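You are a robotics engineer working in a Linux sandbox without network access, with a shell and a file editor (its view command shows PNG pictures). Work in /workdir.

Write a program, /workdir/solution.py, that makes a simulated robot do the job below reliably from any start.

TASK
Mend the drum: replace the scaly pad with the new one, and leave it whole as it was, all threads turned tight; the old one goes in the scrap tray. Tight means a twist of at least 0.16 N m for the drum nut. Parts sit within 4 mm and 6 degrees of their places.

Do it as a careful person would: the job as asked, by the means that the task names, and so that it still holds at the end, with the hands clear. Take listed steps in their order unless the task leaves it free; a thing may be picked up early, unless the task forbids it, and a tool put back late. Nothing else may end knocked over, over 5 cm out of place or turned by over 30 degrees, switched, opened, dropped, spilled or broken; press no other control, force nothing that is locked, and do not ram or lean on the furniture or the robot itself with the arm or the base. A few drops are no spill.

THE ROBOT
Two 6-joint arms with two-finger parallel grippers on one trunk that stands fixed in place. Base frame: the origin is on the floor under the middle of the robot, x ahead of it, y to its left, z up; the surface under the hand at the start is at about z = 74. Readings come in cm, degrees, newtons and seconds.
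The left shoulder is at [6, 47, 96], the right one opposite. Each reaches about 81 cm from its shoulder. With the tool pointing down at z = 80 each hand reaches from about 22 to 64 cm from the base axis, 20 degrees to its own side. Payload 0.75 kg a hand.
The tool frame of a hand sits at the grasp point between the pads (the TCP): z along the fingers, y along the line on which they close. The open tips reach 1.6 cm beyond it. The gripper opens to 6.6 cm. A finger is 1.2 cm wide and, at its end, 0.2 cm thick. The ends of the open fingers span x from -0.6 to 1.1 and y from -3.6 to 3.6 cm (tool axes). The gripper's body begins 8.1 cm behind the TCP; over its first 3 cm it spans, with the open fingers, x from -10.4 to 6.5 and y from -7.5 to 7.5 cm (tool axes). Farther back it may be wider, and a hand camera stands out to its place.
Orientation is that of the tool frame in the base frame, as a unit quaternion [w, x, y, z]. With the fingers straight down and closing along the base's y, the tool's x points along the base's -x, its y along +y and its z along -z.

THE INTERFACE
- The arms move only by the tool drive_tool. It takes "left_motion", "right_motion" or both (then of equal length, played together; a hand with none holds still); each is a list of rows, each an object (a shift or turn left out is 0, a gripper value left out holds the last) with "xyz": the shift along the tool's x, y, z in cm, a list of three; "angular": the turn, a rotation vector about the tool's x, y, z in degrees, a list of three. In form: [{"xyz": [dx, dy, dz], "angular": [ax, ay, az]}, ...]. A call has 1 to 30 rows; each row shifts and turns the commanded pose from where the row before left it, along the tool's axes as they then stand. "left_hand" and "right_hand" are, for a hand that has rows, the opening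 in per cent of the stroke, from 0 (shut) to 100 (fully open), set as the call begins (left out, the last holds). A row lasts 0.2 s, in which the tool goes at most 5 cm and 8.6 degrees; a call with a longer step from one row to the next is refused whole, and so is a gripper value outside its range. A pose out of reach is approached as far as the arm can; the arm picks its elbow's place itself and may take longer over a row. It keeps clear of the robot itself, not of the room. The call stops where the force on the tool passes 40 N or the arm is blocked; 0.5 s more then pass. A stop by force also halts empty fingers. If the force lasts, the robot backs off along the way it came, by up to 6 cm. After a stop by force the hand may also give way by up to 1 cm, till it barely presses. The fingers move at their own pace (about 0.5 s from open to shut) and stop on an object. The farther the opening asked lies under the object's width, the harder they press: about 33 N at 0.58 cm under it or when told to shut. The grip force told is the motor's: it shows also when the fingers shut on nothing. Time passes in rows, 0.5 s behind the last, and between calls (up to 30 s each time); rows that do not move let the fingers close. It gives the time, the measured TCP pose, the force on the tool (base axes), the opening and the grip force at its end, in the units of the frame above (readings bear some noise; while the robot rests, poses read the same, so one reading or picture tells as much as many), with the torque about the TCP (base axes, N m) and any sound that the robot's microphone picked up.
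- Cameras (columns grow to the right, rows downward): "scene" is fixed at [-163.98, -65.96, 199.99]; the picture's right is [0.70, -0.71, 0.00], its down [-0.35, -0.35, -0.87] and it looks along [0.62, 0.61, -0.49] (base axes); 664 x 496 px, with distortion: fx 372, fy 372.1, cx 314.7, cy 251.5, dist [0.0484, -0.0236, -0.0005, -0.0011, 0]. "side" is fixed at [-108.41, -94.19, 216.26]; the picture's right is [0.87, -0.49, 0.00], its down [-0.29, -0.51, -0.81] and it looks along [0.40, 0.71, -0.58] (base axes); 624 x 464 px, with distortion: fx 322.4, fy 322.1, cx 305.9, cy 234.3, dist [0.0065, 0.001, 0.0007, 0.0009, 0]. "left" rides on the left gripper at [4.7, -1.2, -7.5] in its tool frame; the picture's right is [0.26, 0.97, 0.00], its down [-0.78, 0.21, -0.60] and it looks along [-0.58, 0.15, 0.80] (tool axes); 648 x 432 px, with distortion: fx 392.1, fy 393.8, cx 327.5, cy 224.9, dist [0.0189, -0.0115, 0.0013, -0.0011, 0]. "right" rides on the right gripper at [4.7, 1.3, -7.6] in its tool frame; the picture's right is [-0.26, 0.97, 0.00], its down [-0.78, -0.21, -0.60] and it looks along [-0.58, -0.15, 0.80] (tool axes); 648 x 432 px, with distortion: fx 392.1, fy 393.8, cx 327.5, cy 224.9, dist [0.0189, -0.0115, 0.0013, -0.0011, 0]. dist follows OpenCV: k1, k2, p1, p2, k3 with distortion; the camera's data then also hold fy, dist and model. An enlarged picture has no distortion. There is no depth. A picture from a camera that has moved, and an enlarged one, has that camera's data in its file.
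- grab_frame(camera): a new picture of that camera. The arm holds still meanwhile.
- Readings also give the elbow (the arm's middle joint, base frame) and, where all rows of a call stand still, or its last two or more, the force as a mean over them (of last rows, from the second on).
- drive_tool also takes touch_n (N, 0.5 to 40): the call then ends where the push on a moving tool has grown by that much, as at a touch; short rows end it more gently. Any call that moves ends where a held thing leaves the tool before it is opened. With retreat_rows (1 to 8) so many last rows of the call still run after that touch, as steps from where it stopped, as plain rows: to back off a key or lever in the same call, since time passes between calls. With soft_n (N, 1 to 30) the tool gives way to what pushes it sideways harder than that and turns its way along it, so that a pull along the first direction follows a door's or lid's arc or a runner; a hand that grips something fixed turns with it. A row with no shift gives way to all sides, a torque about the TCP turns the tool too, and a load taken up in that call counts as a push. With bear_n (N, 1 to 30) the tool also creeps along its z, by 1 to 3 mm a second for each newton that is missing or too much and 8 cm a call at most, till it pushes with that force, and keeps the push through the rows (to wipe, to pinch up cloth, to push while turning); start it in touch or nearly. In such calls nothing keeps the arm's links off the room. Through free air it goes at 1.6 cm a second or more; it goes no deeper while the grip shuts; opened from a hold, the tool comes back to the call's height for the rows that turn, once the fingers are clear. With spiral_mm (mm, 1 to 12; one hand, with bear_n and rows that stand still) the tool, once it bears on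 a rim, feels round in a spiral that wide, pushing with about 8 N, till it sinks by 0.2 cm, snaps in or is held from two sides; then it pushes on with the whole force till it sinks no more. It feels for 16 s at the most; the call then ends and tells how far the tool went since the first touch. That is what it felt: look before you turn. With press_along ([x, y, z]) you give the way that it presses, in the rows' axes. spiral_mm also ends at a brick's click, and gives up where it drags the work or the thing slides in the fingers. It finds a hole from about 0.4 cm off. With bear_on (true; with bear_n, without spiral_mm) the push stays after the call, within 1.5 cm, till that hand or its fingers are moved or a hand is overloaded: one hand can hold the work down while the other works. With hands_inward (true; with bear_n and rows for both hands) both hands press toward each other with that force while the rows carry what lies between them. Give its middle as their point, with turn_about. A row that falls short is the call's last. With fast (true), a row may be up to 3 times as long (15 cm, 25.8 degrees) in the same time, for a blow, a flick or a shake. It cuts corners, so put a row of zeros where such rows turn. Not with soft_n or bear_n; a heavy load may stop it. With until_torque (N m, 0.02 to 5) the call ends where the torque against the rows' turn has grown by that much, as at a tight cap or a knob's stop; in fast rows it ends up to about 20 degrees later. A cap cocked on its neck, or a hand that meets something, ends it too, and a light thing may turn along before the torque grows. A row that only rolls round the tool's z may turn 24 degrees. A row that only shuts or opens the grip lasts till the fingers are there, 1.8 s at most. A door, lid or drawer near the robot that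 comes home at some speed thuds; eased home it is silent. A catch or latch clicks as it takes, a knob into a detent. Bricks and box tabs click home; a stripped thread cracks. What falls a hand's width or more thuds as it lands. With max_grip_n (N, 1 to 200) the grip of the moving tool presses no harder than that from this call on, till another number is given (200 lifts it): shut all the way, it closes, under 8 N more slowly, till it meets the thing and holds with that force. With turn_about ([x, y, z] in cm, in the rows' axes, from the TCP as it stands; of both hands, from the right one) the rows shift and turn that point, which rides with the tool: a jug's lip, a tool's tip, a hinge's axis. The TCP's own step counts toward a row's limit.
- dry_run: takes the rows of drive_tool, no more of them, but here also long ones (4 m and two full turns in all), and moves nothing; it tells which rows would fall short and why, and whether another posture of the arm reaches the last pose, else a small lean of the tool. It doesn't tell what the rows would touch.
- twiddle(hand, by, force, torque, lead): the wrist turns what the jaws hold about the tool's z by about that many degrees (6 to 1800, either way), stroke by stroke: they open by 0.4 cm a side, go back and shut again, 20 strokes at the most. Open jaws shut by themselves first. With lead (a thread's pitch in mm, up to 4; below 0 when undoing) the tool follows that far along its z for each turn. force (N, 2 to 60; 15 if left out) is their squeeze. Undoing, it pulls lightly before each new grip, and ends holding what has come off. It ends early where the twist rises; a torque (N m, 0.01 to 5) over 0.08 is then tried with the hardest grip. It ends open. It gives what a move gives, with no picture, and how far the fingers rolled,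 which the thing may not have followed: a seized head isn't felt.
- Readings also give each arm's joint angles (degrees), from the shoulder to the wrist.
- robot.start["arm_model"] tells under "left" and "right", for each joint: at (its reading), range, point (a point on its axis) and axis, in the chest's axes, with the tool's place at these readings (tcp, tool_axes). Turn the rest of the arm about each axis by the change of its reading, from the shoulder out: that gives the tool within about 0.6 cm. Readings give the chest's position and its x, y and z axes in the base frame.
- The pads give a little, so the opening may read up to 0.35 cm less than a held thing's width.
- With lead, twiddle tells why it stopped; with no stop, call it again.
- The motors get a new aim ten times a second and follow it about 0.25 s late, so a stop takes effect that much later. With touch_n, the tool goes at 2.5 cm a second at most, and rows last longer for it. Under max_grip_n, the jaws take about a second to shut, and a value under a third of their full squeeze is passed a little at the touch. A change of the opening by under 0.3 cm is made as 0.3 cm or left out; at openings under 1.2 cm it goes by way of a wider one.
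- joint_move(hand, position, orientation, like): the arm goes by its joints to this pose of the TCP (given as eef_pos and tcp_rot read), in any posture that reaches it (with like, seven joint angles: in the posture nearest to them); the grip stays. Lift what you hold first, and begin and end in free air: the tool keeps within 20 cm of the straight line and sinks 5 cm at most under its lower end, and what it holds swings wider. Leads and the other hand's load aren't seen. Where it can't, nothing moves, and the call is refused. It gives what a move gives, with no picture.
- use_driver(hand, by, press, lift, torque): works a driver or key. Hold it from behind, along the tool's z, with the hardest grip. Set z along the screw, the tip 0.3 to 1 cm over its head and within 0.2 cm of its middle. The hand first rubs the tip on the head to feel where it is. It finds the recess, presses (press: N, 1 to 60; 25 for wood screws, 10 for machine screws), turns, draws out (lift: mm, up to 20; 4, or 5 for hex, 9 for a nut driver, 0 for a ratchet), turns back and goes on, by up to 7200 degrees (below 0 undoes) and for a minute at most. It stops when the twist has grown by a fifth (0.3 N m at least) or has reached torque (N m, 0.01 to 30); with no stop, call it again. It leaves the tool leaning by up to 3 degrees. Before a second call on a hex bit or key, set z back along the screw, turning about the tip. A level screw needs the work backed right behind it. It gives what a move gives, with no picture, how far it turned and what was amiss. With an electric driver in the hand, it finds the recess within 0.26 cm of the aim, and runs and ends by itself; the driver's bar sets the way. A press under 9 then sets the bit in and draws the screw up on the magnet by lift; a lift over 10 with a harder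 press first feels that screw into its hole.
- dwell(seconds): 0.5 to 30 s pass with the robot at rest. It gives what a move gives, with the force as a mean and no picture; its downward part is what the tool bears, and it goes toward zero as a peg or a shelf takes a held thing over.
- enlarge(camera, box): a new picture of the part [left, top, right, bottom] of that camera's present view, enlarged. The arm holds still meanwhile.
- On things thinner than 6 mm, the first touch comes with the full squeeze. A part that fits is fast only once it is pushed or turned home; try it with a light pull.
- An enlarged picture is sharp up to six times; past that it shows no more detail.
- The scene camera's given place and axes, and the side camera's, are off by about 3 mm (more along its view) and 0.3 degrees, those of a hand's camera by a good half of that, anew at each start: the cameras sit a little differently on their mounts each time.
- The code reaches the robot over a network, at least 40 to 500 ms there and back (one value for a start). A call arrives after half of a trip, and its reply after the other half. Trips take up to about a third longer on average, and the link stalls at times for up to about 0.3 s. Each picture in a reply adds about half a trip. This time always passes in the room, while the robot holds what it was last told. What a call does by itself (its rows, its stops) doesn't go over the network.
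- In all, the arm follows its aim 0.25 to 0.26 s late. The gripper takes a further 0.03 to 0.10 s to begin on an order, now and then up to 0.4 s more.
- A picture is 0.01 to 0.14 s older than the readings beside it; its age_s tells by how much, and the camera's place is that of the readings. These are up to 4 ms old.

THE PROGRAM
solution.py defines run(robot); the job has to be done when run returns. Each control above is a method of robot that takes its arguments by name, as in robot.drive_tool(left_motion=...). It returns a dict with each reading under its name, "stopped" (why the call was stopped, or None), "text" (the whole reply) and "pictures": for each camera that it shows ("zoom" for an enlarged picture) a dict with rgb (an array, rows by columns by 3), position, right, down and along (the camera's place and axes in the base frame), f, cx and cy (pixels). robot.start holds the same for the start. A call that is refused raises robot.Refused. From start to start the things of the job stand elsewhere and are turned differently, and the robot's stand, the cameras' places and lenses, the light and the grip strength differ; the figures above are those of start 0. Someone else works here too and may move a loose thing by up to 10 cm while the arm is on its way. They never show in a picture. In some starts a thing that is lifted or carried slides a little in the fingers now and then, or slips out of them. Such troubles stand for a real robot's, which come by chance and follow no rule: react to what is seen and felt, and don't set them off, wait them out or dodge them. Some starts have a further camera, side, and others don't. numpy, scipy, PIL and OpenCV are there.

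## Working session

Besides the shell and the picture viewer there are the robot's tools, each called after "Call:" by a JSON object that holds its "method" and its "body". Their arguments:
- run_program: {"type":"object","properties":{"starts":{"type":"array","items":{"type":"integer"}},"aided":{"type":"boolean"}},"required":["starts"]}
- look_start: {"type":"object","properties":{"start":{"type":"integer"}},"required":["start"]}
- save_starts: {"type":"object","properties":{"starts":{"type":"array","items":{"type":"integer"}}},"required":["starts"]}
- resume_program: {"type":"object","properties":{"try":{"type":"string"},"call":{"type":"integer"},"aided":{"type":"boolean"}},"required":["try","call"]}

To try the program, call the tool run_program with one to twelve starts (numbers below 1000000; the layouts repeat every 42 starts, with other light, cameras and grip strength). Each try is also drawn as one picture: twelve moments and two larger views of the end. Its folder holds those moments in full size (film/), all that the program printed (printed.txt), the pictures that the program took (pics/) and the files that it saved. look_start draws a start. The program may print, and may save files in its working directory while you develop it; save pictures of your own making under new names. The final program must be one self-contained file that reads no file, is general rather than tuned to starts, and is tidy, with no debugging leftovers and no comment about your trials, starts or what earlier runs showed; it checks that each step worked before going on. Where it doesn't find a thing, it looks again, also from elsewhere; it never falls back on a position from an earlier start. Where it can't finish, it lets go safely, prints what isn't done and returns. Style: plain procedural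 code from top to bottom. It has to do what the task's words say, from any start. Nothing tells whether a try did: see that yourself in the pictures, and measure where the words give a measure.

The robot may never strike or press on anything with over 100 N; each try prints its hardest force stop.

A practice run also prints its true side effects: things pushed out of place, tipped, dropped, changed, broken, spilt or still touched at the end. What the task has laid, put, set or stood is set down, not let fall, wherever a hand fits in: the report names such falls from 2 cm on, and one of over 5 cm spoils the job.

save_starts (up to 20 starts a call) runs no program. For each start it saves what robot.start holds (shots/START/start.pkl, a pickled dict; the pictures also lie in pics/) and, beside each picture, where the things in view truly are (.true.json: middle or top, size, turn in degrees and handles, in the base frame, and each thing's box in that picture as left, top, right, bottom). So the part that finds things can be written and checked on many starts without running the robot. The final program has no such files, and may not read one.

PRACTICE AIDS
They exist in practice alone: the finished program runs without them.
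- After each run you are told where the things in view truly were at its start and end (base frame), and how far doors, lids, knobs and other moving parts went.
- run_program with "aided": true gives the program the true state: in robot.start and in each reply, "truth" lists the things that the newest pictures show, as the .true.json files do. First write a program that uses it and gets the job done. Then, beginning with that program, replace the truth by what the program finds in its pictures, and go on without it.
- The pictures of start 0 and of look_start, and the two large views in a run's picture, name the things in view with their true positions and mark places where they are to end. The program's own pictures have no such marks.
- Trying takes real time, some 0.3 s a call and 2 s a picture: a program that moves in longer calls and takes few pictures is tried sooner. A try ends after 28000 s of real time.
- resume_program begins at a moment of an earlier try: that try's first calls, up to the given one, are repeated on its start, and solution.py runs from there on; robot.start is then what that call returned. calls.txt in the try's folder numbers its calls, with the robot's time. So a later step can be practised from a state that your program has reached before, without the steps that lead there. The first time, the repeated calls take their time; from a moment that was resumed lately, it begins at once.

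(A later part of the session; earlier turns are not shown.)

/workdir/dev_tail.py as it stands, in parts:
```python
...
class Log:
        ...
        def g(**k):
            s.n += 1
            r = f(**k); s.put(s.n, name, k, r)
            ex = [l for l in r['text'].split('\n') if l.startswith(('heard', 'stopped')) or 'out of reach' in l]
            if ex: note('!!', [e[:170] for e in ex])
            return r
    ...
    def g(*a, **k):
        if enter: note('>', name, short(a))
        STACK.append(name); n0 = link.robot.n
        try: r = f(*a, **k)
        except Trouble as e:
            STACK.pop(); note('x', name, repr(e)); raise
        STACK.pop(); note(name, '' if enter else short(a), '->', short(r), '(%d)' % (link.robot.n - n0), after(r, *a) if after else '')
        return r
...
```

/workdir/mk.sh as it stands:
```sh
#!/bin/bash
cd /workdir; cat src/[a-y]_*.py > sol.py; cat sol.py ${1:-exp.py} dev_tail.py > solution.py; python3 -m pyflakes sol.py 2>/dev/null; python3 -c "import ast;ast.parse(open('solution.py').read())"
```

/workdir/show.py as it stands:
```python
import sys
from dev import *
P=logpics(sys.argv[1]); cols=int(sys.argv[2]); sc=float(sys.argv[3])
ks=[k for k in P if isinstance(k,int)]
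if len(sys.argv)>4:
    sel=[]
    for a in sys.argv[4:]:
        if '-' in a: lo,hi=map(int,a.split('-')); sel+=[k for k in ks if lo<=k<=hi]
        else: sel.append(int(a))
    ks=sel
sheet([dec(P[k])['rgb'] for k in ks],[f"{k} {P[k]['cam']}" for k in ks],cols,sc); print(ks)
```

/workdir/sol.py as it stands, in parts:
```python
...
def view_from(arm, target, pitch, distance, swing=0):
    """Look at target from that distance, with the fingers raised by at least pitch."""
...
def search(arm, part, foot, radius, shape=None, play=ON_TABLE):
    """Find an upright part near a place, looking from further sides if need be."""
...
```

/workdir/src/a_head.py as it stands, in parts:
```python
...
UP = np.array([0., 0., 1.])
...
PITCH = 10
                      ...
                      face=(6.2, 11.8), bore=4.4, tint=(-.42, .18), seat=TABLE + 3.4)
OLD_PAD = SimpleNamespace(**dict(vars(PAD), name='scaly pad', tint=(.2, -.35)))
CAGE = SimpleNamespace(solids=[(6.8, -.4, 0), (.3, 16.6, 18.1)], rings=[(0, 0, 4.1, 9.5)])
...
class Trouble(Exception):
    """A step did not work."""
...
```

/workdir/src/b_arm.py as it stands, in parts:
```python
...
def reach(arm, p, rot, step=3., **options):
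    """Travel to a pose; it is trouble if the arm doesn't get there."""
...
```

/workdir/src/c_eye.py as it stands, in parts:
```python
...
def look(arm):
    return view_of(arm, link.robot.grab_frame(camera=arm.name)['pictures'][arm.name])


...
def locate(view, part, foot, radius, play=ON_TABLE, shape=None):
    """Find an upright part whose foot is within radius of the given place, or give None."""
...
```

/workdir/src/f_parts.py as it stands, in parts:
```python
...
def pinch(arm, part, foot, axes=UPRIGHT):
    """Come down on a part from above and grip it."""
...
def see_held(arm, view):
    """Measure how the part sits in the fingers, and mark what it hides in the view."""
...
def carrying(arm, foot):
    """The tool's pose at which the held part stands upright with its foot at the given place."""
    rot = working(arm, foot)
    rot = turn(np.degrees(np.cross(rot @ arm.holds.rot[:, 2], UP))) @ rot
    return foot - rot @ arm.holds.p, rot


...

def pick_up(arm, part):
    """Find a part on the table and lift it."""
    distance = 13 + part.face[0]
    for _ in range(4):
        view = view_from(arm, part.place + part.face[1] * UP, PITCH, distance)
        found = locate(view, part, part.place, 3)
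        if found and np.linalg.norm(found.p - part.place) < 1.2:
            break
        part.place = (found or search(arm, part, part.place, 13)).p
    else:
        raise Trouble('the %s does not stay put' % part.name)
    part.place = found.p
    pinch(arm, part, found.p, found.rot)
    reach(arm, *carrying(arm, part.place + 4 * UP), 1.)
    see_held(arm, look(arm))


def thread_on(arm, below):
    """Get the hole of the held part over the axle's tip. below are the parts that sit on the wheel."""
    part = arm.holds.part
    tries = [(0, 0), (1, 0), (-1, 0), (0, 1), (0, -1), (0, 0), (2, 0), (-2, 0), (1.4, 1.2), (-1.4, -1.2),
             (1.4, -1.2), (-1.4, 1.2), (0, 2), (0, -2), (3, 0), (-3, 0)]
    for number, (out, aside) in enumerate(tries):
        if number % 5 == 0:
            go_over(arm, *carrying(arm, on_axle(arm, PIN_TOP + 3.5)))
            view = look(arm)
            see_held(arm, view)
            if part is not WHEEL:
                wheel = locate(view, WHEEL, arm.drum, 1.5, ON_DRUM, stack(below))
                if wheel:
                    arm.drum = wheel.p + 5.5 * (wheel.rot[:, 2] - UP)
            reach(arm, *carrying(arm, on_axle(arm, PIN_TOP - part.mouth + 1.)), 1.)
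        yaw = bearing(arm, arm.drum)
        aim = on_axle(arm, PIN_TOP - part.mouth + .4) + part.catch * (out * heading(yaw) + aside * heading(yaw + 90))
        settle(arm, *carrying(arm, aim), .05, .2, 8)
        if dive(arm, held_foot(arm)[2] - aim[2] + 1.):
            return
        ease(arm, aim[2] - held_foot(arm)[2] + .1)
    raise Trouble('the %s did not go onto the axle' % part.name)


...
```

```bash
cd /workdir; grep -v " roll \| travel \| settle \| grip " runs/029_start3/notes.txt | sed -e 's/\[1,1,0.50,2,2,10\]/D/; s/\[1,1,0.30,1,1,10\]/T/; s/  */ /g; s/\[ /[/g' | grep -v " > " | cut -c1-170 | sed -n 1,140p
```

```text
 4 8.2 locate [_,end wheel,[41. 0. 88.6],16,[3,3,2,5,5,10],_] -> <[41.2 4.15 88.26] t[1.1 0.5] seen 1.00 sup 0.85> (0) end wheel [41.5, 4.0, 90.0] t0
 4 8.2 fit_offsets [[left]] -> M (0) [-0. -0.19 -0.07 -1.19 0.13 -0.11] [41.93 4.7 88.6 ] maxres 0.1
 6 10.9 locate [_,end wheel,[41.93 4.7 88.6 ],4,[3,3,2,5,5,10],_] -> <[41.92 4.58 88.62] t[0.4 0.2] seen 1.00 sup 0.84> (0) end wheel [41.5, 4.0, 90.0] t0
 6 10.9 fit_offsets [[left]] -> M (0) [0. -0.26 0.08 -1.14 -0.01 -1.19] [41.83 4.49 88.61] maxres 0.3
 8 13.6 locate [_,end wheel,[41.83 4.49 88.61],4,[3,3,2,5,5,10],_] -> <[41.82 4.39 88.66] t[0.1 0.2] seen 1.00 sup 0.86> (0) end wheel [41.5, 4.0, 90.0] t0
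 8 13.6 fit_offsets [[left]] -> M (0) [-0. -0.06 -0.16 -1.22 0.02 -1.21] [41.93 4.36 88.62] maxres 0.6
 10 17.1 locate [_,end wheel,[41.93 4.36 88.62],4,[3,3,2,5,5,10],_] -> <[41.97 4.41 88.64] t[-0.2 -0. ] seen 1.00 sup 0.86> (0) end wheel [41.5, 4.0, 90.0] t0
 10 17.1 fit_offsets [[left]] -> M (0) [-0. -0. -0.23 -1.18 0.04 -1.23] [41.96 4.37 88.62] maxres 0.5
 12 20.0 locate [_,end wheel,[41.96 4.37 88.62],4,[3,3,2,5,5,10],_] -> <[41.93 4.41 88.64] t[0. -0.1] seen 1.00 sup 0.84> (0) end wheel [41.5, 4.0, 90.0] t0
 12 20.0 fit_offsets [[left]] -> M (0) [-0. 0.02 -0.25 -1.17 0.01 -1.22] [41.94 4.39 88.63] maxres 0.6
 12 20.0 calibrate -> None (10) 
 14 23.6 locate [_,new pad,[41.94 29.39 75.2 ],22,T,None] -> <[42.02 21.24 75.25] t[-0.2 0.2] seen 0.91 sup 1.00> (0) new pad [41.5, 21.0, 81.2] t0
 14 23.6 search -> <[42.02 21.24 75.25] t[-0.2 0.2] seen 0.91 sup 1.00> (2) 
 17 29.1 locate [_,end wheel,[41.94 4.39 88.63],16,[3,3,2,5,5,10],_] -> <[41.6 1.67 87.65] t[2.7 1.4] seen 1.00 sup 0.89> (0) end wheel [41.5, 4.0, 90.0] t0
 17 29.1 fit_offsets [[left,right]] -> M (0) [0.28 0.05 -0.29 -1.17 0.02 -1.24] [41.73 4.2 88.63] [1.94 0.36 -0.65 -1.35 -2.26 -0.82] [41.75 4.17 88.61] maxres 0.6
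 19 32.0 locate [_,end wheel,[41.75 4.17 88.61],4,[3,3,2,5,5,10],_] -> <[41.64 4.53 88.54] t[0.7 -0.1] seen 1.00 sup 0.91> (0) end wheel [41.5, 4.0, 90.0] t0
 19 32.0 fit_offsets [[left,right]] -> M (0) [0. 0.04 -0.27 -1.17 0.01 -1.23] [41.94 4.38 88.63] [1.19 0.13 -0.21 -0.86 -2.75 -3.17] [41.95 4.39 88.58] maxres 0.6
 21 35.0 locate [_,end wheel,[41.95 4.39 88.58],4,[3,3,2,5,5,10],_] -> <[42.02 4.55 88.58] t[0.1 -0.1] seen 1.00 sup 0.88> (0) end wheel [41.5, 4.0, 90.0] t0
 21 35.0 fit_offsets [[left,right]] -> M (0) [-0.23 0.03 -0.27 -1.18 0.01 -1.23] [42.11 4.53 88.63] [1.05 0.48 -0.75 -0.81 -2.55 -3.6 ] [42.16 4.6 88.57] maxres 1.0
 23 38.8 locate [_,end wheel,[42.16 4.6 88.57],4,[3,3,2,5,5,10],_] -> <[42. 4.48 88.59] t[0. 0.] seen 1.00 sup 0.89> (0) end wheel [41.5, 4.0, 90.0] t0
 23 38.8 fit_offsets [[left,right]] -> M (0) [-0.11 0.03 -0.27 -1.17 0.01 -1.23] [42.02 4.45 88.63] [1.03 0.27 -0.45 -0.79 -2.64 -3.79] [41.97 4.42 88.61] maxres 1.1
 25 41.7 locate [_,end wheel,[41.97 4.42 88.61],4,[3,3,2,5,5,10],_] -> <[42.11 4.42 88.59] t[-0.1 0.1] seen 1.00 sup 0.89> (0) end wheel [41.5, 4.0, 90.0] t0
 25 41.7 fit_offsets [[left,right]] -> M (0) [-0.12 0.03 -0.27 -1.17 0.01 -1.23] [42.03 4.46 88.63] [1.04 0.27 -0.45 -0.77 -2.65 -3.74] [42.1 4.43 88.59] maxres 1.2
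 25 41.7 calibrate -> None (10) 
 30 50.7 choose_places -> None (4) 
 32 56.0 locate [_,end wheel,[42.03 4.46 88.63],2.50,D,_] -> <[41.98 4.48 88.57] t[-0. -0.] seen 0.73 sup 0.81> (0) end wheel [41.5, 4.0, 90.0] t0
 32 56.0 see_drum -> [_,<[41.98 4.48 88.57] t[-0. -0.] seen 0.73 sup 0.81>] (2) 
 43 74.8 dive [right,2.00,4.40] -> False (8) [38.15 2.29 91.32] load 5.0
 43 74.8 hold_down -> None (11) 
 49 84.7 pinch -> None (6) 
 50 84.7 !! ['heard: pop']
 52 88.6 slide -> True (2) 
 54 89.8 refit [_,axle bush,[41.89 4.33 99.37],M,[0.30,0.08,0.20,0.15,0.15,10],[[0.16 -0.18 0.35],[0.19 -0.23 0.05],[0.22 -0.27 -0.24],[0.26 -0.31 -0.54],[-0.03 0.04 0.3 
 54 89.8 see_held [left,_] -> True (0) [0.28 0.01 2.19] [-9.8 0.1]
 54 89.8 lift_off -> None (4) 
 60 98.6 ease [right,0.50] -> None (6) [38.26 2.17 91.91] load -1.4
 63 105.3 pull_bush -> None (33) 
 66 112.4 refit [_,axle bush,[34.98 55.03 78.21],M,[0.30,0.08,0.20,0.15,0.15,10],[[0.24 0.06 0.35],[0.29 0.08 0.05],[0.34 0.09 -0.24],[0.39 0.11 -0.54],[-0.05 -0.01 0.3 ]
 66 112.4 see_held [left,_] -> True (0) [0.27 0.01 2.21] [-9.8 0.1]
 76 126.9 dive [left,2.50] -> False (9) [34.16 54.76 76.26] load 2.4
 78 129.6 ease [left] -> None (2) [34.2 54.78 76.27] load 0.2
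 80 133.1 let_go -> None (4) 
 80 133.1 set_down -> None (17) 
 83 140.0 locate [_,end wheel,[41.98 4.48 88.57],2.50,D,_] -> <[41.94 4.39 88.55] t[0.3 0.3] seen 0.69 sup 0.72> (0) end wheel [41.5, 3.9, 90.0] t0
 83 140.0 see_drum -> [_,<[41.94 4.39 88.55] t[0.3 0.3] seen 0.69 sup 0.72>] (3) 
 83 140.0 refit [_,drum nut,[41.97 4.42 92.75],M,[0.04,0.04,0.30,0.30,0.30,10],[[-0. -0. -0.4],[0. 0. 0.4]]] -> <[41.93 4.47 92.44] t[-0.1 0.1] seen 1.00 sup 0.73> (0) dr
 83 140.0 nut_height -> 92.49 (3) 
 137 256.4 locate [_,end wheel,[41.97 4.42 88.55],2.50,D,_] -> None (0) end wheel [41.5, 4.0, 90.0] t0
 139 259.6 locate [_,end wheel,[41.97 4.42 88.55],12,D,_] -> <[42.17 4.27 88.33] t[-0.1 0.3] seen 1.00 sup 0.77> (0) end wheel [41.5, 4.0, 90.0] t0
 139 259.6 search -> <[42.17 4.27 88.33] t[-0.1 0.3] seen 1.00 sup 0.77> (2) 
 142 264.0 locate [_,end wheel,[42.17 4.27 88.33],2.50,D,_] -> <[42.08 4.4 88.63] t[0. 0.1] seen 0.64 sup 0.73> (0) end wheel [41.5, 4.0, 90.0] t0
 142 264.0 see_drum -> [_,<[42.08 4.4 88.63] t[0. 0.1] seen 0.64 sup 0.73>] (8) 
 142 264.0 refit [_,drum nut,[42.08 4.41 92.83],M,[0.04,0.04,0.30,0.30,0.30,10],[[-0. -0. -0.4],[0. 0. 0.4]]] -> <[42.05 4.41 93.24] t[-0.1 0.1] seen 1.00 sup 0.77> (0) d
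 142 264.0 nut_height -> 93.22 (8) 
 142 264.0 unscrew -> 93.22 (62) 
 144 265.9 locate [_,end wheel,[42.08 4.41 88.63],2.50,D,_] -> None (0) end wheel [41.5, 4.0, 90.0] t0
 146 269.2 locate [_,end wheel,[42.08 4.41 88.63],12,D,_] -> <[42.18 4.24 88.53] t[-0.1 0.2] seen 1.00 sup 0.80> (0) end wheel [41.5, 4.0, 90.0] t0
 146 269.2 search -> <[42.18 4.24 88.53] t[-0.1 0.2] seen 1.00 sup 0.80> (2) 
 148 272.3 locate [_,end wheel,[42.18 4.24 88.53],2.50,D,_] -> <[41.98 4.43 88.6 ] t[0. -0.] seen 0.68 sup 0.74> (0) end wheel [41.5, 4.0, 90.0] t0
 148 272.3 see_drum -> [_,<[41.98 4.43 88.6 ] t[0. -0.] seen 0.68 sup 0.74>] (6) 
 153 281.8 pinch -> None (5) 
 156 286.0 slide -> True (3) 
 158 287.2 refit [_,drum nut,[42.06 4.41 99.17],M,[0.30,0.08,0.20,0.15,0.15,10],[[0.16 -0.19 0.35],[0.19 -0.23 0.05],[0.22 -0.27 -0.24],[0.26 -0.31 -0.54],[-0.03 0.04 0.3
 158 287.2 see_held [left,_] -> True (0) [0.22 0.04 2.19] [-9.9 -0.1]
 158 287.2 lift_off -> None (5) 
 161 295.3 refit [_,drum nut,[36.62 61.88 78.29],M,[0.30,0.08,0.20,0.15,0.15,10],[[0.22 0.11 0.35],[0.26 0.13 0.05],[0.31 0.15 -0.24],[0.36 0.17 -0.54],[-0.05 -0.02 0.3 ]
 161 295.3 see_held [left,_] -> True (0) [0.2 0.05 2.23] [-10. -0.1]
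 170 308.6 dive [left,2.50] -> False (8) [35.69 61.57 76.04] load 3.1
 172 311.2 ease [left] -> None (2) [35.72 61.66 76.06] load -0.0
 174 314.7 let_go -> None (4) 
 174 314.7 set_down -> None (16) 
 177 322.4 locate [_,end wheel,[41.99 4.43 88.6 ],2.50,D,_] -> <[42. 4.4 88.6] t[0.1 0.2] seen 0.71 sup 0.88> (0) end wheel [41.5, 4.0, 90.0] t0
 177 322.4 see_drum -> [_,<[42. 4.4 88.6] t[0.1 0.2] seen 0.71 sup 0.88>] (3) 
 183 332.6 pinch -> None (6) 
 187 337.9 slide -> True (4) 
 189 339.1 refit [_,thrust collar,[42.04 4.4 99.18],M,[0.30,0.08,0.20,0.15,0.15,10],[[0.16 -0.18 0.35],[0.19 -0.22 0.05],[0.23 -0.27 -0.24],[0.26 -0.31 -0.53],[-0.04 0.04
 189 339.1 see_held [left,_] -> True (0) [0.32 0.02 2.15] [-10.2 -0.1]
 189 339.1 lift_off -> None (6) 
 192 346.4 refit [_,thrust collar,[38.87 49.87 77.78],M,[0.30,0.08,0.20,0.15,0.15,10],[[0.24 0.03 0.35],[0.29 0.03 0.05],[0.35 0.03 -0.24],[0.4 0.03 -0.54],[-0.05 -0. 0.3
 192 346.4 see_held [left,_] -> True (0) [0.32 0.03 2.15] [-10.4 -0.1]
 202 360.5 dive [left,2.50] -> False (9) [38.2 49.79 76.1 ] load 2.9
 204 363.2 ease [left] -> None (2) [38.13 49.75 76.12] load 0.2
 206 366.8 let_go -> None (4) 
 206 366.8 set_down -> None (17) 
 209 373.5 locate [_,end wheel,[42.01 4.43 88.6 ],2.50,D,_] -> <[41.98 4.4 88.6 ] t[0.1 0.2] seen 0.68 sup 0.93> (0) end wheel [41.5, 4.0, 90.0] t0
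 209 373.5 see_drum -> [_,<[41.98 4.4 88.6 ] t[0.1 0.2] seen 0.68 sup 0.93>] (3) 
 216 386.0 pinch -> None (7) 
 222 394.7 slide -> True (6) 
 224 396.0 refit [_,end wheel,[42.02 4.49 99.18],M,[0.30,0.08,0.20,0.15,0.15,10],[[0.16 -0.19 0.35],[0.19 -0.23 0.05],[0.22 -0.27 -0.24],[0.26 -0.31 -0.54],[-0.03 0.04 0.
 224 396.0 see_held [left,_] -> True (0) [0.56 0.01 3.35] [-9.7 -0.1]
 224 396.0 lift_off -> None (8) 
 227 403.6 refit [_,end wheel,[49.85 57.1 78.23],M,[0.30,0.08,0.20,0.15,0.15,10],[[0.24 0.05 0.35],[0.29 0.06 0.05],[0.34 0.08 -0.25],[0.39 0.09 -0.54],[-0.05 -0.01 0.3 ]
 227 403.6 see_held [left,_] -> True (0) [0.56 0.01 3.35] [-9.7 -0.1]
 234 414.0 dive [left,2.50] -> False (6) [49.04 56.62 77.46] load 2.9
 236 416.6 ease [left] -> None (2) [49.04 56.61 77.45] load 0.4
 238 420.1 let_go -> None (4) 
 238 420.1 set_down -> None (14) 
 242 427.2 find_tray -> [42.1 -21.97 75.6 ] (2) 
 244 430.3 locate [_,scaly pad,[42.1 4.43 77.39],4,D,None] -> <[41.99 4.33 77.39] t[-0. 0.1] seen 1.00 sup 0.91> (0) scaly pad [41.5, 4.0, 83.4] t0
 244 430.3 search -> <[41.99 4.33 77.39] t[-0. 0.1] seen 1.00 sup 0.91> (2) 
 248 439.6 pinch_pad -> [[3.81 -3.62 12.01],M] (4) 
 262 462.0 slide -> True (14) 
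 274 484.1 dive [right,2.50] -> False (7) [45.82 -25.62 87.74] load 2.7
 275 485.4 ease [right] -> None (1) [45.7 -25.61 87.62] load 0.4
 281 494.3 locate [_,scaly pad,[42.1 -21.97 75.6 ],4,D,None] -> <[42.28 -22.14 75.66] t[-0.2 -0. ] seen 1.00 sup 0.90> (0) scaly pad [41.4, -22.6, 81.6] t0
 281 494.3 search -> <[42.28 -22.14 75.66] t[-0.2 -0. ] seen 1.00 sup 0.90> (3) 
 281 494.3 scrap_pad -> None (41) 
 283 497.8 refit [_,_,[42.1 4.43 77.39],M,D,[[0.5 0. 0. ],[0.25 0.43 0. ],[-0.25 0.43 0. ],[-0.5 0. 0. ],[-0.25 -0.43 0. ],[0.25 -0.43 0. ]]] -> <[41.9 4.28 77.4 ] t[-0.2
 283 497.8 see_cage -> <[41.9 4.28 77.4 ] t[-0.2 0. ] seen 0.96 sup 0.78> (2) 
 286 505.0 refit [_,_,[41.99 4.42 77.4 ],M,D,[[0.5 0. 0. ],[0.25 0.43 0. ],[-0.25 0.43 0. ],[-0.5 0. 0. ],[-0.25 -0.43 0. ],[0.25 -0.43 0. ]]] -> <[42.04 4.52 77.55] t[-0
 286 505.0 see_cage -> <[42.04 4.52 77.55] t[-0.6 0.3] seen 1.00 sup 0.77> (2) 
 288 508.0 locate [_,new pad,[42.02 21.24 75.25],13,D,None] -> <[42.08 21.37 75.2 ] t[-0.3 0.1] seen 1.00 sup 0.99> (0) new pad [41.5, 21.0, 81.2] t0
 288 508.0 search -> <[42.08 21.37 75.2 ] t[-0.3 0.1] seen 1.00 sup 0.99> (2) 
 294 520.5 pinch_pad -> [[3.49 3.93 12.04],M] (6) 
 316 558.8 slide -> True (10) 
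 320 564.2 dive [left,1.50] -> False (4) [45.43 8.43 89.32] load 3.0
 323 568.2 ease [left] -> None (3) [45.39 8.42 89.32] load 0.2
 328 577.0 fit_pad -> None (47) 
 332 584.3 refit [_,_,[41.99 4.42 77.4 ],M,D,[[0.5 0. 0. ],[0.25 0.43 0. ],[-0.25 0.43 0. ],[-0.5 0. 0. ],[-0.25 -0.43 0. ],[0.25 -0.43 0. ]]] -> <[42. 4.46 77.43] t[0.3 
 332 584.3 see_cage -> <[42. 4.46 77.43] t[0.3 -0.1] seen 1.00 sup 0.57> (2) 
 335 591.5 locate [_,end wheel,[49. 56.6 74.06],3] -> <[49.02 56.55 74.06] t[-0.1 0.3] seen 0.89 sup 0.93> (0) end wheel [48.9, 56.1, 75.4] t0
 341 602.9 pinch -> None (6) 
 343 604.8 refit [_,end wheel,[49.18 56.57 78.19],M,[0.30,0.08,0.20,0.15,0.15,10],[[0.24 0.05 0.35],[0.29 0.06 0.05],[0.34 0.08 -0.24],[0.39 0.09 -0.54],[-0.05 -0.01 0.3 
 343 604.8 see_held [left,_] -> True (0) [0.55 -0. 3.25] [-9.6 0.3]
 343 604.8 pick_up -> None (11) 
 346 612.5 refit [_,end wheel,[41.85 4.15 98.06],M,[0.30,0.08,0.20,0.15,0.15,10],[[0.15 -0.2 0.34],[0.19 -0.23 0.04],[0.22 -0.26 -0.25],[0.26 -0.29 -0.55],[-0.03 0.03 0.3
 346 612.5 see_held [left,_] -> True (0) [0.55 -0. 3.25] [-9.6 0.3]
 357 628.4 dive [left,1.01] -> True (8) [41.87 4.4 97.46] load 0.1
 357 628.4 thread_on -> None (14) 
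 361 634.4 slide -> True (4) 
 363 637.1 dive [left,1.50] -> False (2) [41.95 4.46 91.95] load 2.8
 363 637.1 put_on -> None (20) 
 365 639.9 ease [left] -> None (2) [41.93 4.47 91.96] load 0.3
 367 643.8 let_go -> None (4) 
 371 652.1 locate [_,thrust collar,[38.19 49.82 73.93],3] -> <[38.12 49.77 73.98] t[-1. -0.] seen 1.00 sup 0.80> (0) thrust collar [37.9, 49.4, 74.5] t0
 377 662.8 pinch -> None (6) 
 379 665.0 refit [_,thrust collar,[38.22 49.62 78.11],M,[0.30,0.08,0.20,0.15,0.15,10],[[0.25 0.03 0.34],[0.29 0.03 0.05],[0.34 0.03 -0.25],[0.39 0.03 -0.55],[-0.05 -0. 0.
 379 665.0 see_held [left,_] -> True (0) [0.35 0.02 2.01] [-8.6 0. ]
 379 665.0 pick_up -> None (12) 
 382 672.7 refit [_,thrust collar,[41.41 4.1 98.38],M,[0.30,0.08,0.20,0.15,0.15,10],[[0.16 -0.2 0.34],[0.19 -0.23 0.04],[0.22 -0.26 -0.26],[0.24 -0.29 -0.56],[-0.03 0.03 
```

```bash
cd /workdir; python3 - <<'E'
import re
p='src/a_head.py'; s=open(p).read()
s=s.replace("tint=(.2, -.35)","tint=(.06, -.15)"); open(p,'w').write(s)
p='src/f_parts.py'; s=open(p).read()
old=s[s.index("def pick_up"):s.index("def thread_on")]
new='''def pick_up(arm, part):
    """Find a part on the table and lift it."""
    distance = 13 + part.face[0]
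    for _ in range(8):
        view = view_from(arm, part.place + part.face[1] * UP, PITCH, distance)
        found = locate(view, part, part.place, 3)
        if found and np.linalg.norm(found.p - part.place) < 1.2:
            part.place = found.p
            try:
                pinch(arm, part, found.p, found.rot)
                break
            except Trouble:
                continue
        part.place = (found or search(arm, part, part.place, 13)).p
    else:
        raise Trouble('the %s does not stay put' % part.name)
    reach(arm, *carrying(arm, part.place + 4 * UP), 1.)
    see_held(arm, look(arm))


'''
s=s.replace(old,new); open(p,'w').write(s)
E
./mk.sh
```

```text
(no output)
```

Call:
{"method": "run_program", "body": {"starts": [0,1,2,4,5,6], "aided": true}}

```text
start 0: the program ran to its end; ended at 1085 s after 635 calls; force stops 0; side effects: none; picture: runs/030_start0/film.png
truly, at the start (base frame, cm): new pad middle [49.1, 24.1, 81.2], turned -151.0 degrees; end wheel middle [41.5, -6.0, 90.0], turned -90.0 degrees; scaly pad middle [41.5, -6.0, 83.4], turned -90.0 degrees; scrap top [41.0, -32.5, 75.6], turned -90.0 degrees; drum cage middle [41.5, -6.0, 85.5], turned -90.0 degrees; drum kit board middle [37.0, -6.0, 75.5], turned -90.0 degrees; scrap tray middle [41.0, -32.5, 76.9], turned -90.0 degrees
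truly, at the end (base frame, cm): new pad middle [41.5, -6.0, 83.4], turned -156.0 degrees; end wheel middle [41.6, -6.0, 90.0], turned -96.0 degrees; scaly pad middle [41.3, -32.9, 81.6], turned -83.0 degrees; scrap top [41.0, -32.5, 75.6], turned -90.0 degrees; scrap tray middle [41.0, -32.5, 76.9], turned -90.0 degrees; drum cage middle [41.5, -6.0, 85.5], turned -92.0 degrees; drum leaflet middle [70.1, -36.6, 87.3], turned -104.0 degrees
calls 635 clock 1085.1 cpu 14

start 1: the program ran to its end; ended at 546 s after 393 calls; force stops 0; side effects: dr wheel is still touched; picture: runs/030_start1/film.png
truly, at the start (base frame, cm): new pad middle [35.4, 11.8, 81.2], turned -90.0 degrees; end wheel middle [36.5, -6.0, 90.0], turned -90.0 degrees; thrust collar middle [36.5, -6.0, 91.9], turned -90.0 degrees; drum nut middle [36.5, -6.0, 93.1], turned -90.0 degrees; axle bush middle [36.5, -6.0, 95.0], turned -90.0 degrees; scaly pad middle [36.5, -6.0, 83.4], turned -90.0 degrees; scrap top [36.0, -32.5, 75.6], turned -90.0 degrees; drum cage middle [36.5, -6.0, 85.5], turned -90.0 degrees; drum kit board middle [32.0, -6.0, 75.5], turned -90.0 degrees; scrap tray middle [36.0, -32.5, 76.9], turned -90.0 degrees
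truly, at the end (base frame, cm): new pad middle [36.5, -6.1, 83.4], turned -91.0 degrees; end wheel middle [36.6, -5.9, 92.4], turned -88.0 degrees; thrust collar middle [37.6, -51.1, 74.5], turned -156.0 degrees; drum nut middle [34.5, -63.7, 74.7], turned 3.0 degrees; scaly pad middle [36.1, -32.9, 81.6], turned -87.0 degrees; scrap top [36.0, -32.5, 75.6], turned -90.0 degrees; drum cage middle [36.6, -6.0, 85.5], turned -90.0 degrees; drum kit board middle [32.0, -6.0, 75.5], turned -90.0 degrees; scrap tray middle [36.0, -32.5, 76.9], turned -90.0 degrees; drum leaflet middle [66.0, -37.0, 87.3], turned -74.0 degrees
Not done: the end wheel does not go down to its seat
calls 393 clock 546.3 cpu 11

start 2: the program ran to its end; ended at 960 s after 585 calls; force stops 0; side effects: dr nut is still touched; picture: runs/030_start2/film.png
truly, at the start (base frame, cm): new pad middle [31.6, 13.1, 81.2], turned -7.0 degrees; end wheel middle [36.5, -6.0, 90.0], turned -90.0 degrees; thrust collar middle [36.5, -6.0, 91.9], turned -90.0 degrees; drum nut middle [36.5, -6.0, 93.1], turned -90.0 degrees; axle bush middle [36.5, -6.0, 95.0], turned -90.0 degrees; scaly pad middle [36.5, -6.0, 83.4], turned -90.0 degrees; scrap top [36.0, -32.5, 75.6], turned -90.0 degrees; drum cage middle [36.5, -6.0, 85.5], turned -90.0 degrees; scrap tray middle [36.0, -32.5, 76.9], turned -90.0 degrees; drum kit board middle [32.0, -6.0, 75.5], turned -90.0 degrees; drum leaflet middle [66.0, -36.0, 87.3], turned -99.0 degrees
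truly, at the end (base frame, cm): new pad middle [36.8, -5.8, 83.6], turned -9.0 degrees; end wheel middle [37.1, -5.5, 90.2], turned -97.0 degrees; axle bush middle [30.0, -57.7, 74.9], turned -167.0 degrees; scaly pad middle [36.3, -32.8, 81.6], turned -91.0 degrees; scrap top [36.0, -32.5, 75.6], turned -90.0 degrees; drum cage middle [36.9, -5.7, 85.7], turned -92.0 degrees; drum kit board middle [32.0, -6.0, 75.5], turned -90.0 degrees; scrap tray middle [36.0, -32.5, 76.9], turned -90.0 degrees; drum leaflet middle [66.0, -36.0, 87.3], turned -99.0 degrees
Not done: a part slipped out of the fingers
calls 585 clock 960.2 cpu 12

start 4: the program ran to its end; ended at 392 s after 287 calls; force stops 0; side effects: none; picture: runs/030_start4/film.png
truly, at the start (base frame, cm): new pad middle [39.0, 31.8, 81.2], turned 137.0 degrees; end wheel middle [36.5, 4.0, 90.0], turned -90.0 degrees; thrust collar middle [36.5, 4.0, 91.9], turned -90.0 degrees; drum nut middle [36.5, 4.0, 93.1], turned -90.0 degrees; axle bush middle [36.5, 4.0, 95.0], turned -90.0 degrees; scaly pad middle [36.5, 4.0, 83.4], turned -90.0 degrees; scrap top [36.0, -22.5, 75.6], turned -90.0 degrees; drum cage middle [36.5, 4.0, 85.5], turned -90.0 degrees; drum kit board middle [32.0, 4.0, 75.5], turned -90.0 degrees; scrap tray middle [36.0, -22.5, 76.9], turned -90.0 degrees
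truly, at the end (base frame, cm): new pad middle [39.0, 31.8, 81.2], turned 137.0 degrees; end wheel middle [49.5, 54.1, 75.4], turned -23.0 degrees; drum nut middle [36.5, 59.2, 74.7], turned -137.0 degrees; scaly pad middle [36.5, 3.9, 83.4], turned -88.0 degrees; scrap top [36.0, -22.5, 75.6], turned -90.0 degrees; scrap tray middle [36.0, -22.5, 76.9], turned -90.0 degrees; drum cage middle [36.5, 4.0, 85.5], turned -90.0 degrees
Not done: the scaly pad was not found
calls 287 clock 391.8 cpu 9

start 5: the program ran to its end; ended at 612 s after 388 calls; force stops 0; side effects: dr wheel is still touched; picture: runs/030_start5/film.png
truly, at the start (base frame, cm): new pad middle [37.8, 19.9, 81.2], turned -21.0 degrees; end wheel middle [36.5, -1.0, 90.0], turned -90.0 degrees; scaly pad middle [36.5, -1.0, 83.4], turned -90.0 degrees; scrap top [36.0, -27.5, 75.6], turned -90.0 degrees; drum cage middle [36.5, -1.0, 85.5], turned -90.0 degrees; drum kit board middle [32.0, -1.0, 75.5], turned -90.0 degrees; scrap tray middle [36.0, -27.5, 76.9], turned -90.0 degrees
truly, at the end (base frame, cm): new pad middle [40.5, 25.2, 81.2], turned -16.0 degrees; end wheel middle [36.3, -1.2, 88.8], turned -88.0 degrees; thrust collar middle [38.2, -46.2, 74.5], turned -141.0 degrees; drum nut middle [36.9, -57.9, 74.7], turned 2.0 degrees; scaly pad middle [36.4, -27.8, 81.6], turned -89.0 degrees; scrap top [36.0, -27.5, 75.6], turned -90.0 degrees; drum cage middle [36.4, -1.2, 85.6], turned -90.0 degrees; drum kit board middle [32.0, -1.0, 75.5], turned -90.0 degrees; scrap tray middle [36.0, -27.5, 76.9], turned -90.0 degrees; drum leaflet middle [69.3, -26.5, 87.3], turned -74.0 degrees
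Not done: the end wheel does not go down to its seat
calls 388 clock 611.9 cpu 10

start 6: the program ran to its end; ended at 898 s after 664 calls; force stops 0; side effects: none; picture: runs/030_start6/film.png
truly, at the start (base frame, cm): new pad middle [44.2, 25.9, 81.2], turned 71.0 degrees; end wheel middle [36.5, -1.0, 90.0], turned -90.0 degrees; thrust collar middle [36.5, -1.0, 91.9], turned -90.0 degrees; drum nut middle [36.5, -1.0, 93.1], turned -90.0 degrees; axle bush middle [36.5, -1.0, 95.0], turned -90.0 degrees; scaly pad middle [36.5, -1.0, 83.4], turned -90.0 degrees; scrap top [36.0, -27.5, 75.6], turned -90.0 degrees; drum cage middle [36.5, -1.0, 85.5], turned -90.0 degrees; scrap tray middle [36.0, -27.5, 76.9], turned -90.0 degrees; drum kit board middle [32.0, -1.0, 75.5], turned -90.0 degrees
truly, at the end (base frame, cm): new pad middle [36.4, -1.0, 83.4], turned 68.0 degrees; end wheel middle [36.5, -1.0, 90.0], turned -93.0 degrees; scaly pad middle [36.1, -27.4, 81.6], turned -89.0 degrees; scrap top [36.0, -27.5, 75.6], turned -90.0 degrees; scrap tray middle [36.0, -27.5, 76.9], turned -90.0 degrees; drum leaflet middle [66.3, -29.7, 87.3], turned -80.0 degrees
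calls 664 clock 897.5 cpu 13
```

```bash
cd /workdir; cat > nt.sh <<'E'
#!/bin/bash
# nt.sh DIR(run_start, e.g. 030_start1) from to [all]
f=$(ls -d runs/$1 2>/dev/null || ls -d runs/$1* | head -1)/notes.txt
awk -v a=$2 -v b=$3 '$1>=a && $1<=b' $f | sed -E -e 's/\[1,1,0.50,2,2,10\]/D/; s/\[1,1,0.30,1,1,10\]/T/; s/(refit \[_,[^,]*,\[[^]]*\]).* ->/\1 ->/; s/  */ /g; s/\[ /[/g; s/ \(0\)//; s/,M//' | if [ -z "$4" ]; then grep -v " travel .*True\| > \|let_go\| grip .*,[1-9]\| settle .*True\| roll "; else cat; fi | cut -c1-170
E
./nt.sh 030_start1 340 400 all | tail -32; echo; ./nt.sh 030_start2 540 600 all | tail -22
```

```text
 365 512.6 travel [right,[43.35 -55.45 85.19],3.00] -> True (1) miss [0.43 0.11 0.43] [-0.1 0.1 0.2]
 366 512.6 locate [_,end wheel,[48.4 -57.73 73.99],3] -> <[48.41 -57.85 73.96] t[0.1 0.2] seen 0.89 sup 0.98> end wheel [48.4, -57.6, 75.4] t0
 366 512.6 > pinch [right,end wheel,[48.41 -57.85 73.96]]
 367 514.7 travel [right,[48.44 -57.86 78.78],1.50] -> True (1) miss [0.07 -0.02 0.03] [0.2 0. -0.2]
 367 514.7 settle [right,[48.44 -57.86 78.78],0.20,0.50,3] -> True miss [0.07 -0.02 0.03] [0.2 0. -0.2]
 370 518.5 settle [right,[48.44 -57.86 77.28],0.08,0.12,8] -> True (3) miss [-0. -0.02 -0.01] [-0. -0.4 0.3]
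 371 519.9 grip [right,0] -> 2.28 (1) 32.90
 371 519.9 pinch -> None (5) 
 372 521.7 travel [right,[48.44 -57.88 81.27],1.00] -> True (1) miss [-0.2 0.02 -0.09] [-0.1 0.1 0. ]
 373 521.7 refit [_,end wheel,[48.2 -57.83 77.87] -> <[48.21 -57.85 77.92] t[0.1 0.2] seen 0.54 sup 0.90> end wheel [48.2, -57.7, 79.3] t0
 373 521.7 see_held [right,_] -> True [0.62 -0.02 3.2 ] [-10.3 0.4]
 373 521.7 pick_up -> None (10) 
 373 521.7 > put_on [right,[]]
 373 521.7 > thread_on [right,[]]
 374 523.9 travel [right,[48.24 -57.85 102. ],3.00] -> True (1) miss [-0.26 0.02 -0.36] [-0.2 0.1 0. ]
 375 528.1 travel [right,[36.88 -5.98 102.37],3.00] -> True (1) miss [-0.29 -0.14 -0.85] [-1.9 -0.3 0.4]
 376 528.1 refit [_,end wheel,[36.59 -6.24 98.25] -> <[36.59 -6.24 98.25] t[-0.3 1.8] seen 0.54 sup 0.90> end wheel [36.3, -6.1, 99.7] t2
 376 528.1 see_held [right,_] -> True [0.62 -0.02 3.2 ] [-10.3 0.4]
 377 529.5 travel [right,[36.88 -5.98 99.07],1.00] -> True (1) miss [0.21 -0.06 0.29] [-0.2 0. -0. ]
 379 532.1 settle [right,[36.88 -5.98 98.47],0.05,0.20,8] -> True (2) miss [-0.01 -0.05 -0.12] [-0.5 -0.2 0.3]
 386 539.1 dive [right,0.88] -> True (7) [36.88 -6.04 97.47] load -0.2
 386 539.1 thread_on -> None (13) 
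 386 539.1 > slide [right,[36.88 -5.98 92.37]]
 387 540.1 travel [right,[36.88 -5.98 96.19],0.70] -> True (1) miss [0.17 0.04 0.26] [-0.1 0. -0.2]
 388 541.1 settle [right,[36.88 -5.98 96.19],0.15,0.50,2] -> True (1) miss [0.04 -0. 0.07] [0.2 0.5 -0.4]
 389 542.3 travel [right,[36.88 -5.98 94.92],0.70] -> True (1) miss [0.08 -0.01 0.09] [-0. -0. -0.1]
 389 542.3 settle [right,[36.88 -5.98 94.92],0.15,0.50,2] -> True miss [0.08 -0.01 0.09] [-0. -0. -0.1]
 390 543.3 travel [right,[36.88 -5.98 93.64],0.70] -> True (1) miss [0.07 0.06 0.65] [0.5 -0.6 0.1]
 392 545.3 settle [right,[36.88 -5.98 93.64],0.15,0.50,2] -> False (2) miss [0.05 0.04 0.62] [0.5 -0.6 0.3]
 392 545.3 slide -> False (6) 
 393 546.3 dive [right,1.50] -> False (1) [36.95 -5.92 94.26] load 8.4
 393 546.3 x put_on Trouble('the end wheel does not go down to its seat')

 571 942.7 roll [right,15,0.12,15] -> True (1) j5 -45 twist 0.05 load 0.6 [36.75 -5.81 94.09]
 572 943.9 roll [right,15,0.12,15] -> True (1) j5 -31 twist 0.22 load 0.2 [36.76 -5.79 94.09]
 573 945.0 roll [right,4,0.12] -> True (1) j5 -27 twist 0.29 load 0.6 [36.75 -5.79 94.08]
 574 946.1 roll [right,4,0.12] -> True (1) j5 -23 twist 0.29 load 0.0 [36.76 -5.79 94.08]
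 575 947.2 roll [right,4,0.12] -> True (1) j5 -19 twist 0.30 load -0.3 [36.76 -5.79 94.08]
 576 948.2 roll [right,4,0.12] -> True (1) j5 -15 twist 0.29 load 0.2 [36.76 -5.79 94.08]
 577 949.3 roll [right,4,0.12] -> True (1) j5 -11 twist 0.26 load -0.4 [36.76 -5.78 94.08]
 578 950.4 roll [right,4,0.12] -> True (1) j5 -6 twist 0.03 load 0.5 [36.73 -5.82 94.08]
 579 950.4 !! ['stopped in row 2 (right hand): the torque grew by the amount asked; the commanded pose is now the measured one']
 579 951.9 roll [right,15,0.12,15] -> False (1) j5 6 twist -0.14 load -0.1 [36.74 -5.84 94.08]
 580 951.9 !! ['stopped in row 2 (right hand): the torque grew by the amount asked; the commanded pose is now the measured one']
 580 953.2 roll [right,15,0.12,15] -> False (1) j5 10 twist -0.15 load -0.4 [36.63 -5.91 94.07]
 581 953.2 !! ['stopped in row 2 (right hand): the torque grew by the amount asked; the commanded pose is now the measured one']
 581 954.5 roll [right,15,0.12,15] -> False (1) j5 13 twist -0.21 load 0.3 [36.53 -6.01 94.07]
 582 954.5 !! ['stopped in row 2 (right hand): the torque grew by the amount asked; the commanded pose is now the measured one']
 582 955.8 roll [right,15,0.12,15] -> False (1) j5 15 twist -0.34 load 2.6 [36.33 -6.12 94.09]
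 583 955.8 !! ['stopped in row 2 (right hand): the torque grew by the amount asked; the commanded pose is now the measured one']
 583 957.1 roll [right,15,0.12,15] -> False (1) j5 18 twist -0.26 load 0.9 [36.01 -6.21 94.14]
 584 958.4 roll [right,15,0.12,15] -> True (1) j5 32 twist 0.20 load 2.5 [35.86 -5.97 94.2 ]
 585 958.4 !! ['stopped in row 1 (right hand): the held thing left the tool; the commanded pose is now the measured one']
 585 960.2 x roll Lost('a part slipped out of the fingers')
 585 960.2 x tighten Lost('a part slipped out of the fingers')
```

```bash
cd /workdir; ./nt.sh 030_start4 270 300 | tail -12; echo; ./nt.sh 030_start5 275 345 | tail -22; for s in 0 6; do grep -c . runs/030_start$s/notes.txt; grep " x \|!!\|thread_on ->\|pick_up ->" runs/030_start$s/notes.txt | cut -c1-150; done
```

```text
 275 385.0 locate [_,scaly pad,[36.2 -23.12 75.6 ],4,D,None] -> None scaly pad [36.5, 3.9, 83.4] t0
 277 386.0 locate [_,scaly pad,[36.2 -23.12 75.6 ],4,D,None] -> None scaly pad [36.5, 3.9, 83.4] t0
 279 387.2 locate [_,scaly pad,[36.2 -23.12 75.6 ],4,D,None] -> None scaly pad [36.5, 3.9, 83.4] t0
 281 388.3 locate [_,scaly pad,[36.2 -23.12 75.6 ],4,D,None] -> None scaly pad [36.5, 3.9, 83.4] t0
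 283 389.5 locate [_,scaly pad,[36.2 -23.12 75.6 ],4,D,None] -> None scaly pad [36.5, 3.9, 83.4] t0
 285 390.7 locate [_,scaly pad,[36.2 -23.12 75.6 ],4,D,None] -> None scaly pad [36.5, 3.9, 83.4] t0
 287 391.8 locate [_,scaly pad,[36.2 -23.12 75.6 ],4,D,None] -> None scaly pad [36.5, 3.9, 83.4] t0
 287 391.8 x search Trouble('the scaly pad was not found')
 287 391.8 x scrap_pad Trouble('the scaly pad was not found')

 275 440.8 slide -> True (9) 
 289 463.4 dive [right,2.50] -> False (10) [40.1 -31.15 87.61] load 3.1
 292 466.9 ease [right] -> None (3) [40.15 -31.08 87.63] load -0.2
 298 474.8 locate [_,scaly pad,[36.53 -27.42 75.6 ],4,D,None] -> <[36.61 -27.65 75.54] t[-0.1 -0.1] seen 1.00 sup 0.93> scaly pad [36.4, -27.8, 81.6] t0
 298 474.8 search -> <[36.61 -27.65 75.54] t[-0.1 -0.1] seen 1.00 sup 0.93> (3) 
 298 474.8 scrap_pad -> None (43) 
 300 477.9 refit [_,_,[36.53 -1.02 77.4 ] -> <[36.54 -1.15 77.48] t[-0.2 -0.1] seen 1.00 sup 0.76> 
 300 477.9 see_cage -> <[36.54 -1.15 77.48] t[-0.2 -0.1] seen 1.00 sup 0.76> (2) 
 303 484.1 refit [_,_,[36.62 -0.96 77.43] -> <[36.56 -0.93 77.37] t[-0.3 0.2] seen 0.97 sup 0.80> 
 303 484.1 see_cage -> <[36.56 -0.93 77.37] t[-0.3 0.2] seen 0.97 sup 0.80> (2) 
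 305 486.8 locate [_,new pad,[37.05 19.09 75.19],13,D,None] -> <[37.79 19.95 75.18] t[-0.2 -0.1] seen 1.00 sup 0.99> new pad [37.8, 19.9, 81.2] t0
 305 486.8 search -> <[37.79 19.95 75.18] t[-0.2 -0.1] seen 1.00 sup 0.99> (2) 
 316 506.2 pinch_pad -> [[3.99 3.42 12.04]] (11) 
 341 542.8 slide -> True (11) 
676
  51   87.8  !! ['heard: pop']
 622 1064.4  !! ['heard: snap']
683
  53   69.2  !! ['heard: pop']
 650  880.3  !! ['heard: snap']
```

```bash
cd /workdir; cat runs/030_start1/printed.txt | tail -5; ls runs/030_start1/film; python3 show.py runs/030_start1 3 0.8 300-380
```

```text
Not done: the end wheel does not go down to its seat
calls 393 clock 546.3 cpu 11
00_0s.png
01_26s.png
02_51s.png
03_83s.png
04_108s.png
05_137s.png
06_173s.png
07_217s.png
08_269s.png
09_373s.png
10_463s.png
11_546s.png
[312, 314, 317, 319, 333, 335, 337, 358, 363, 366, 373, 376]
```

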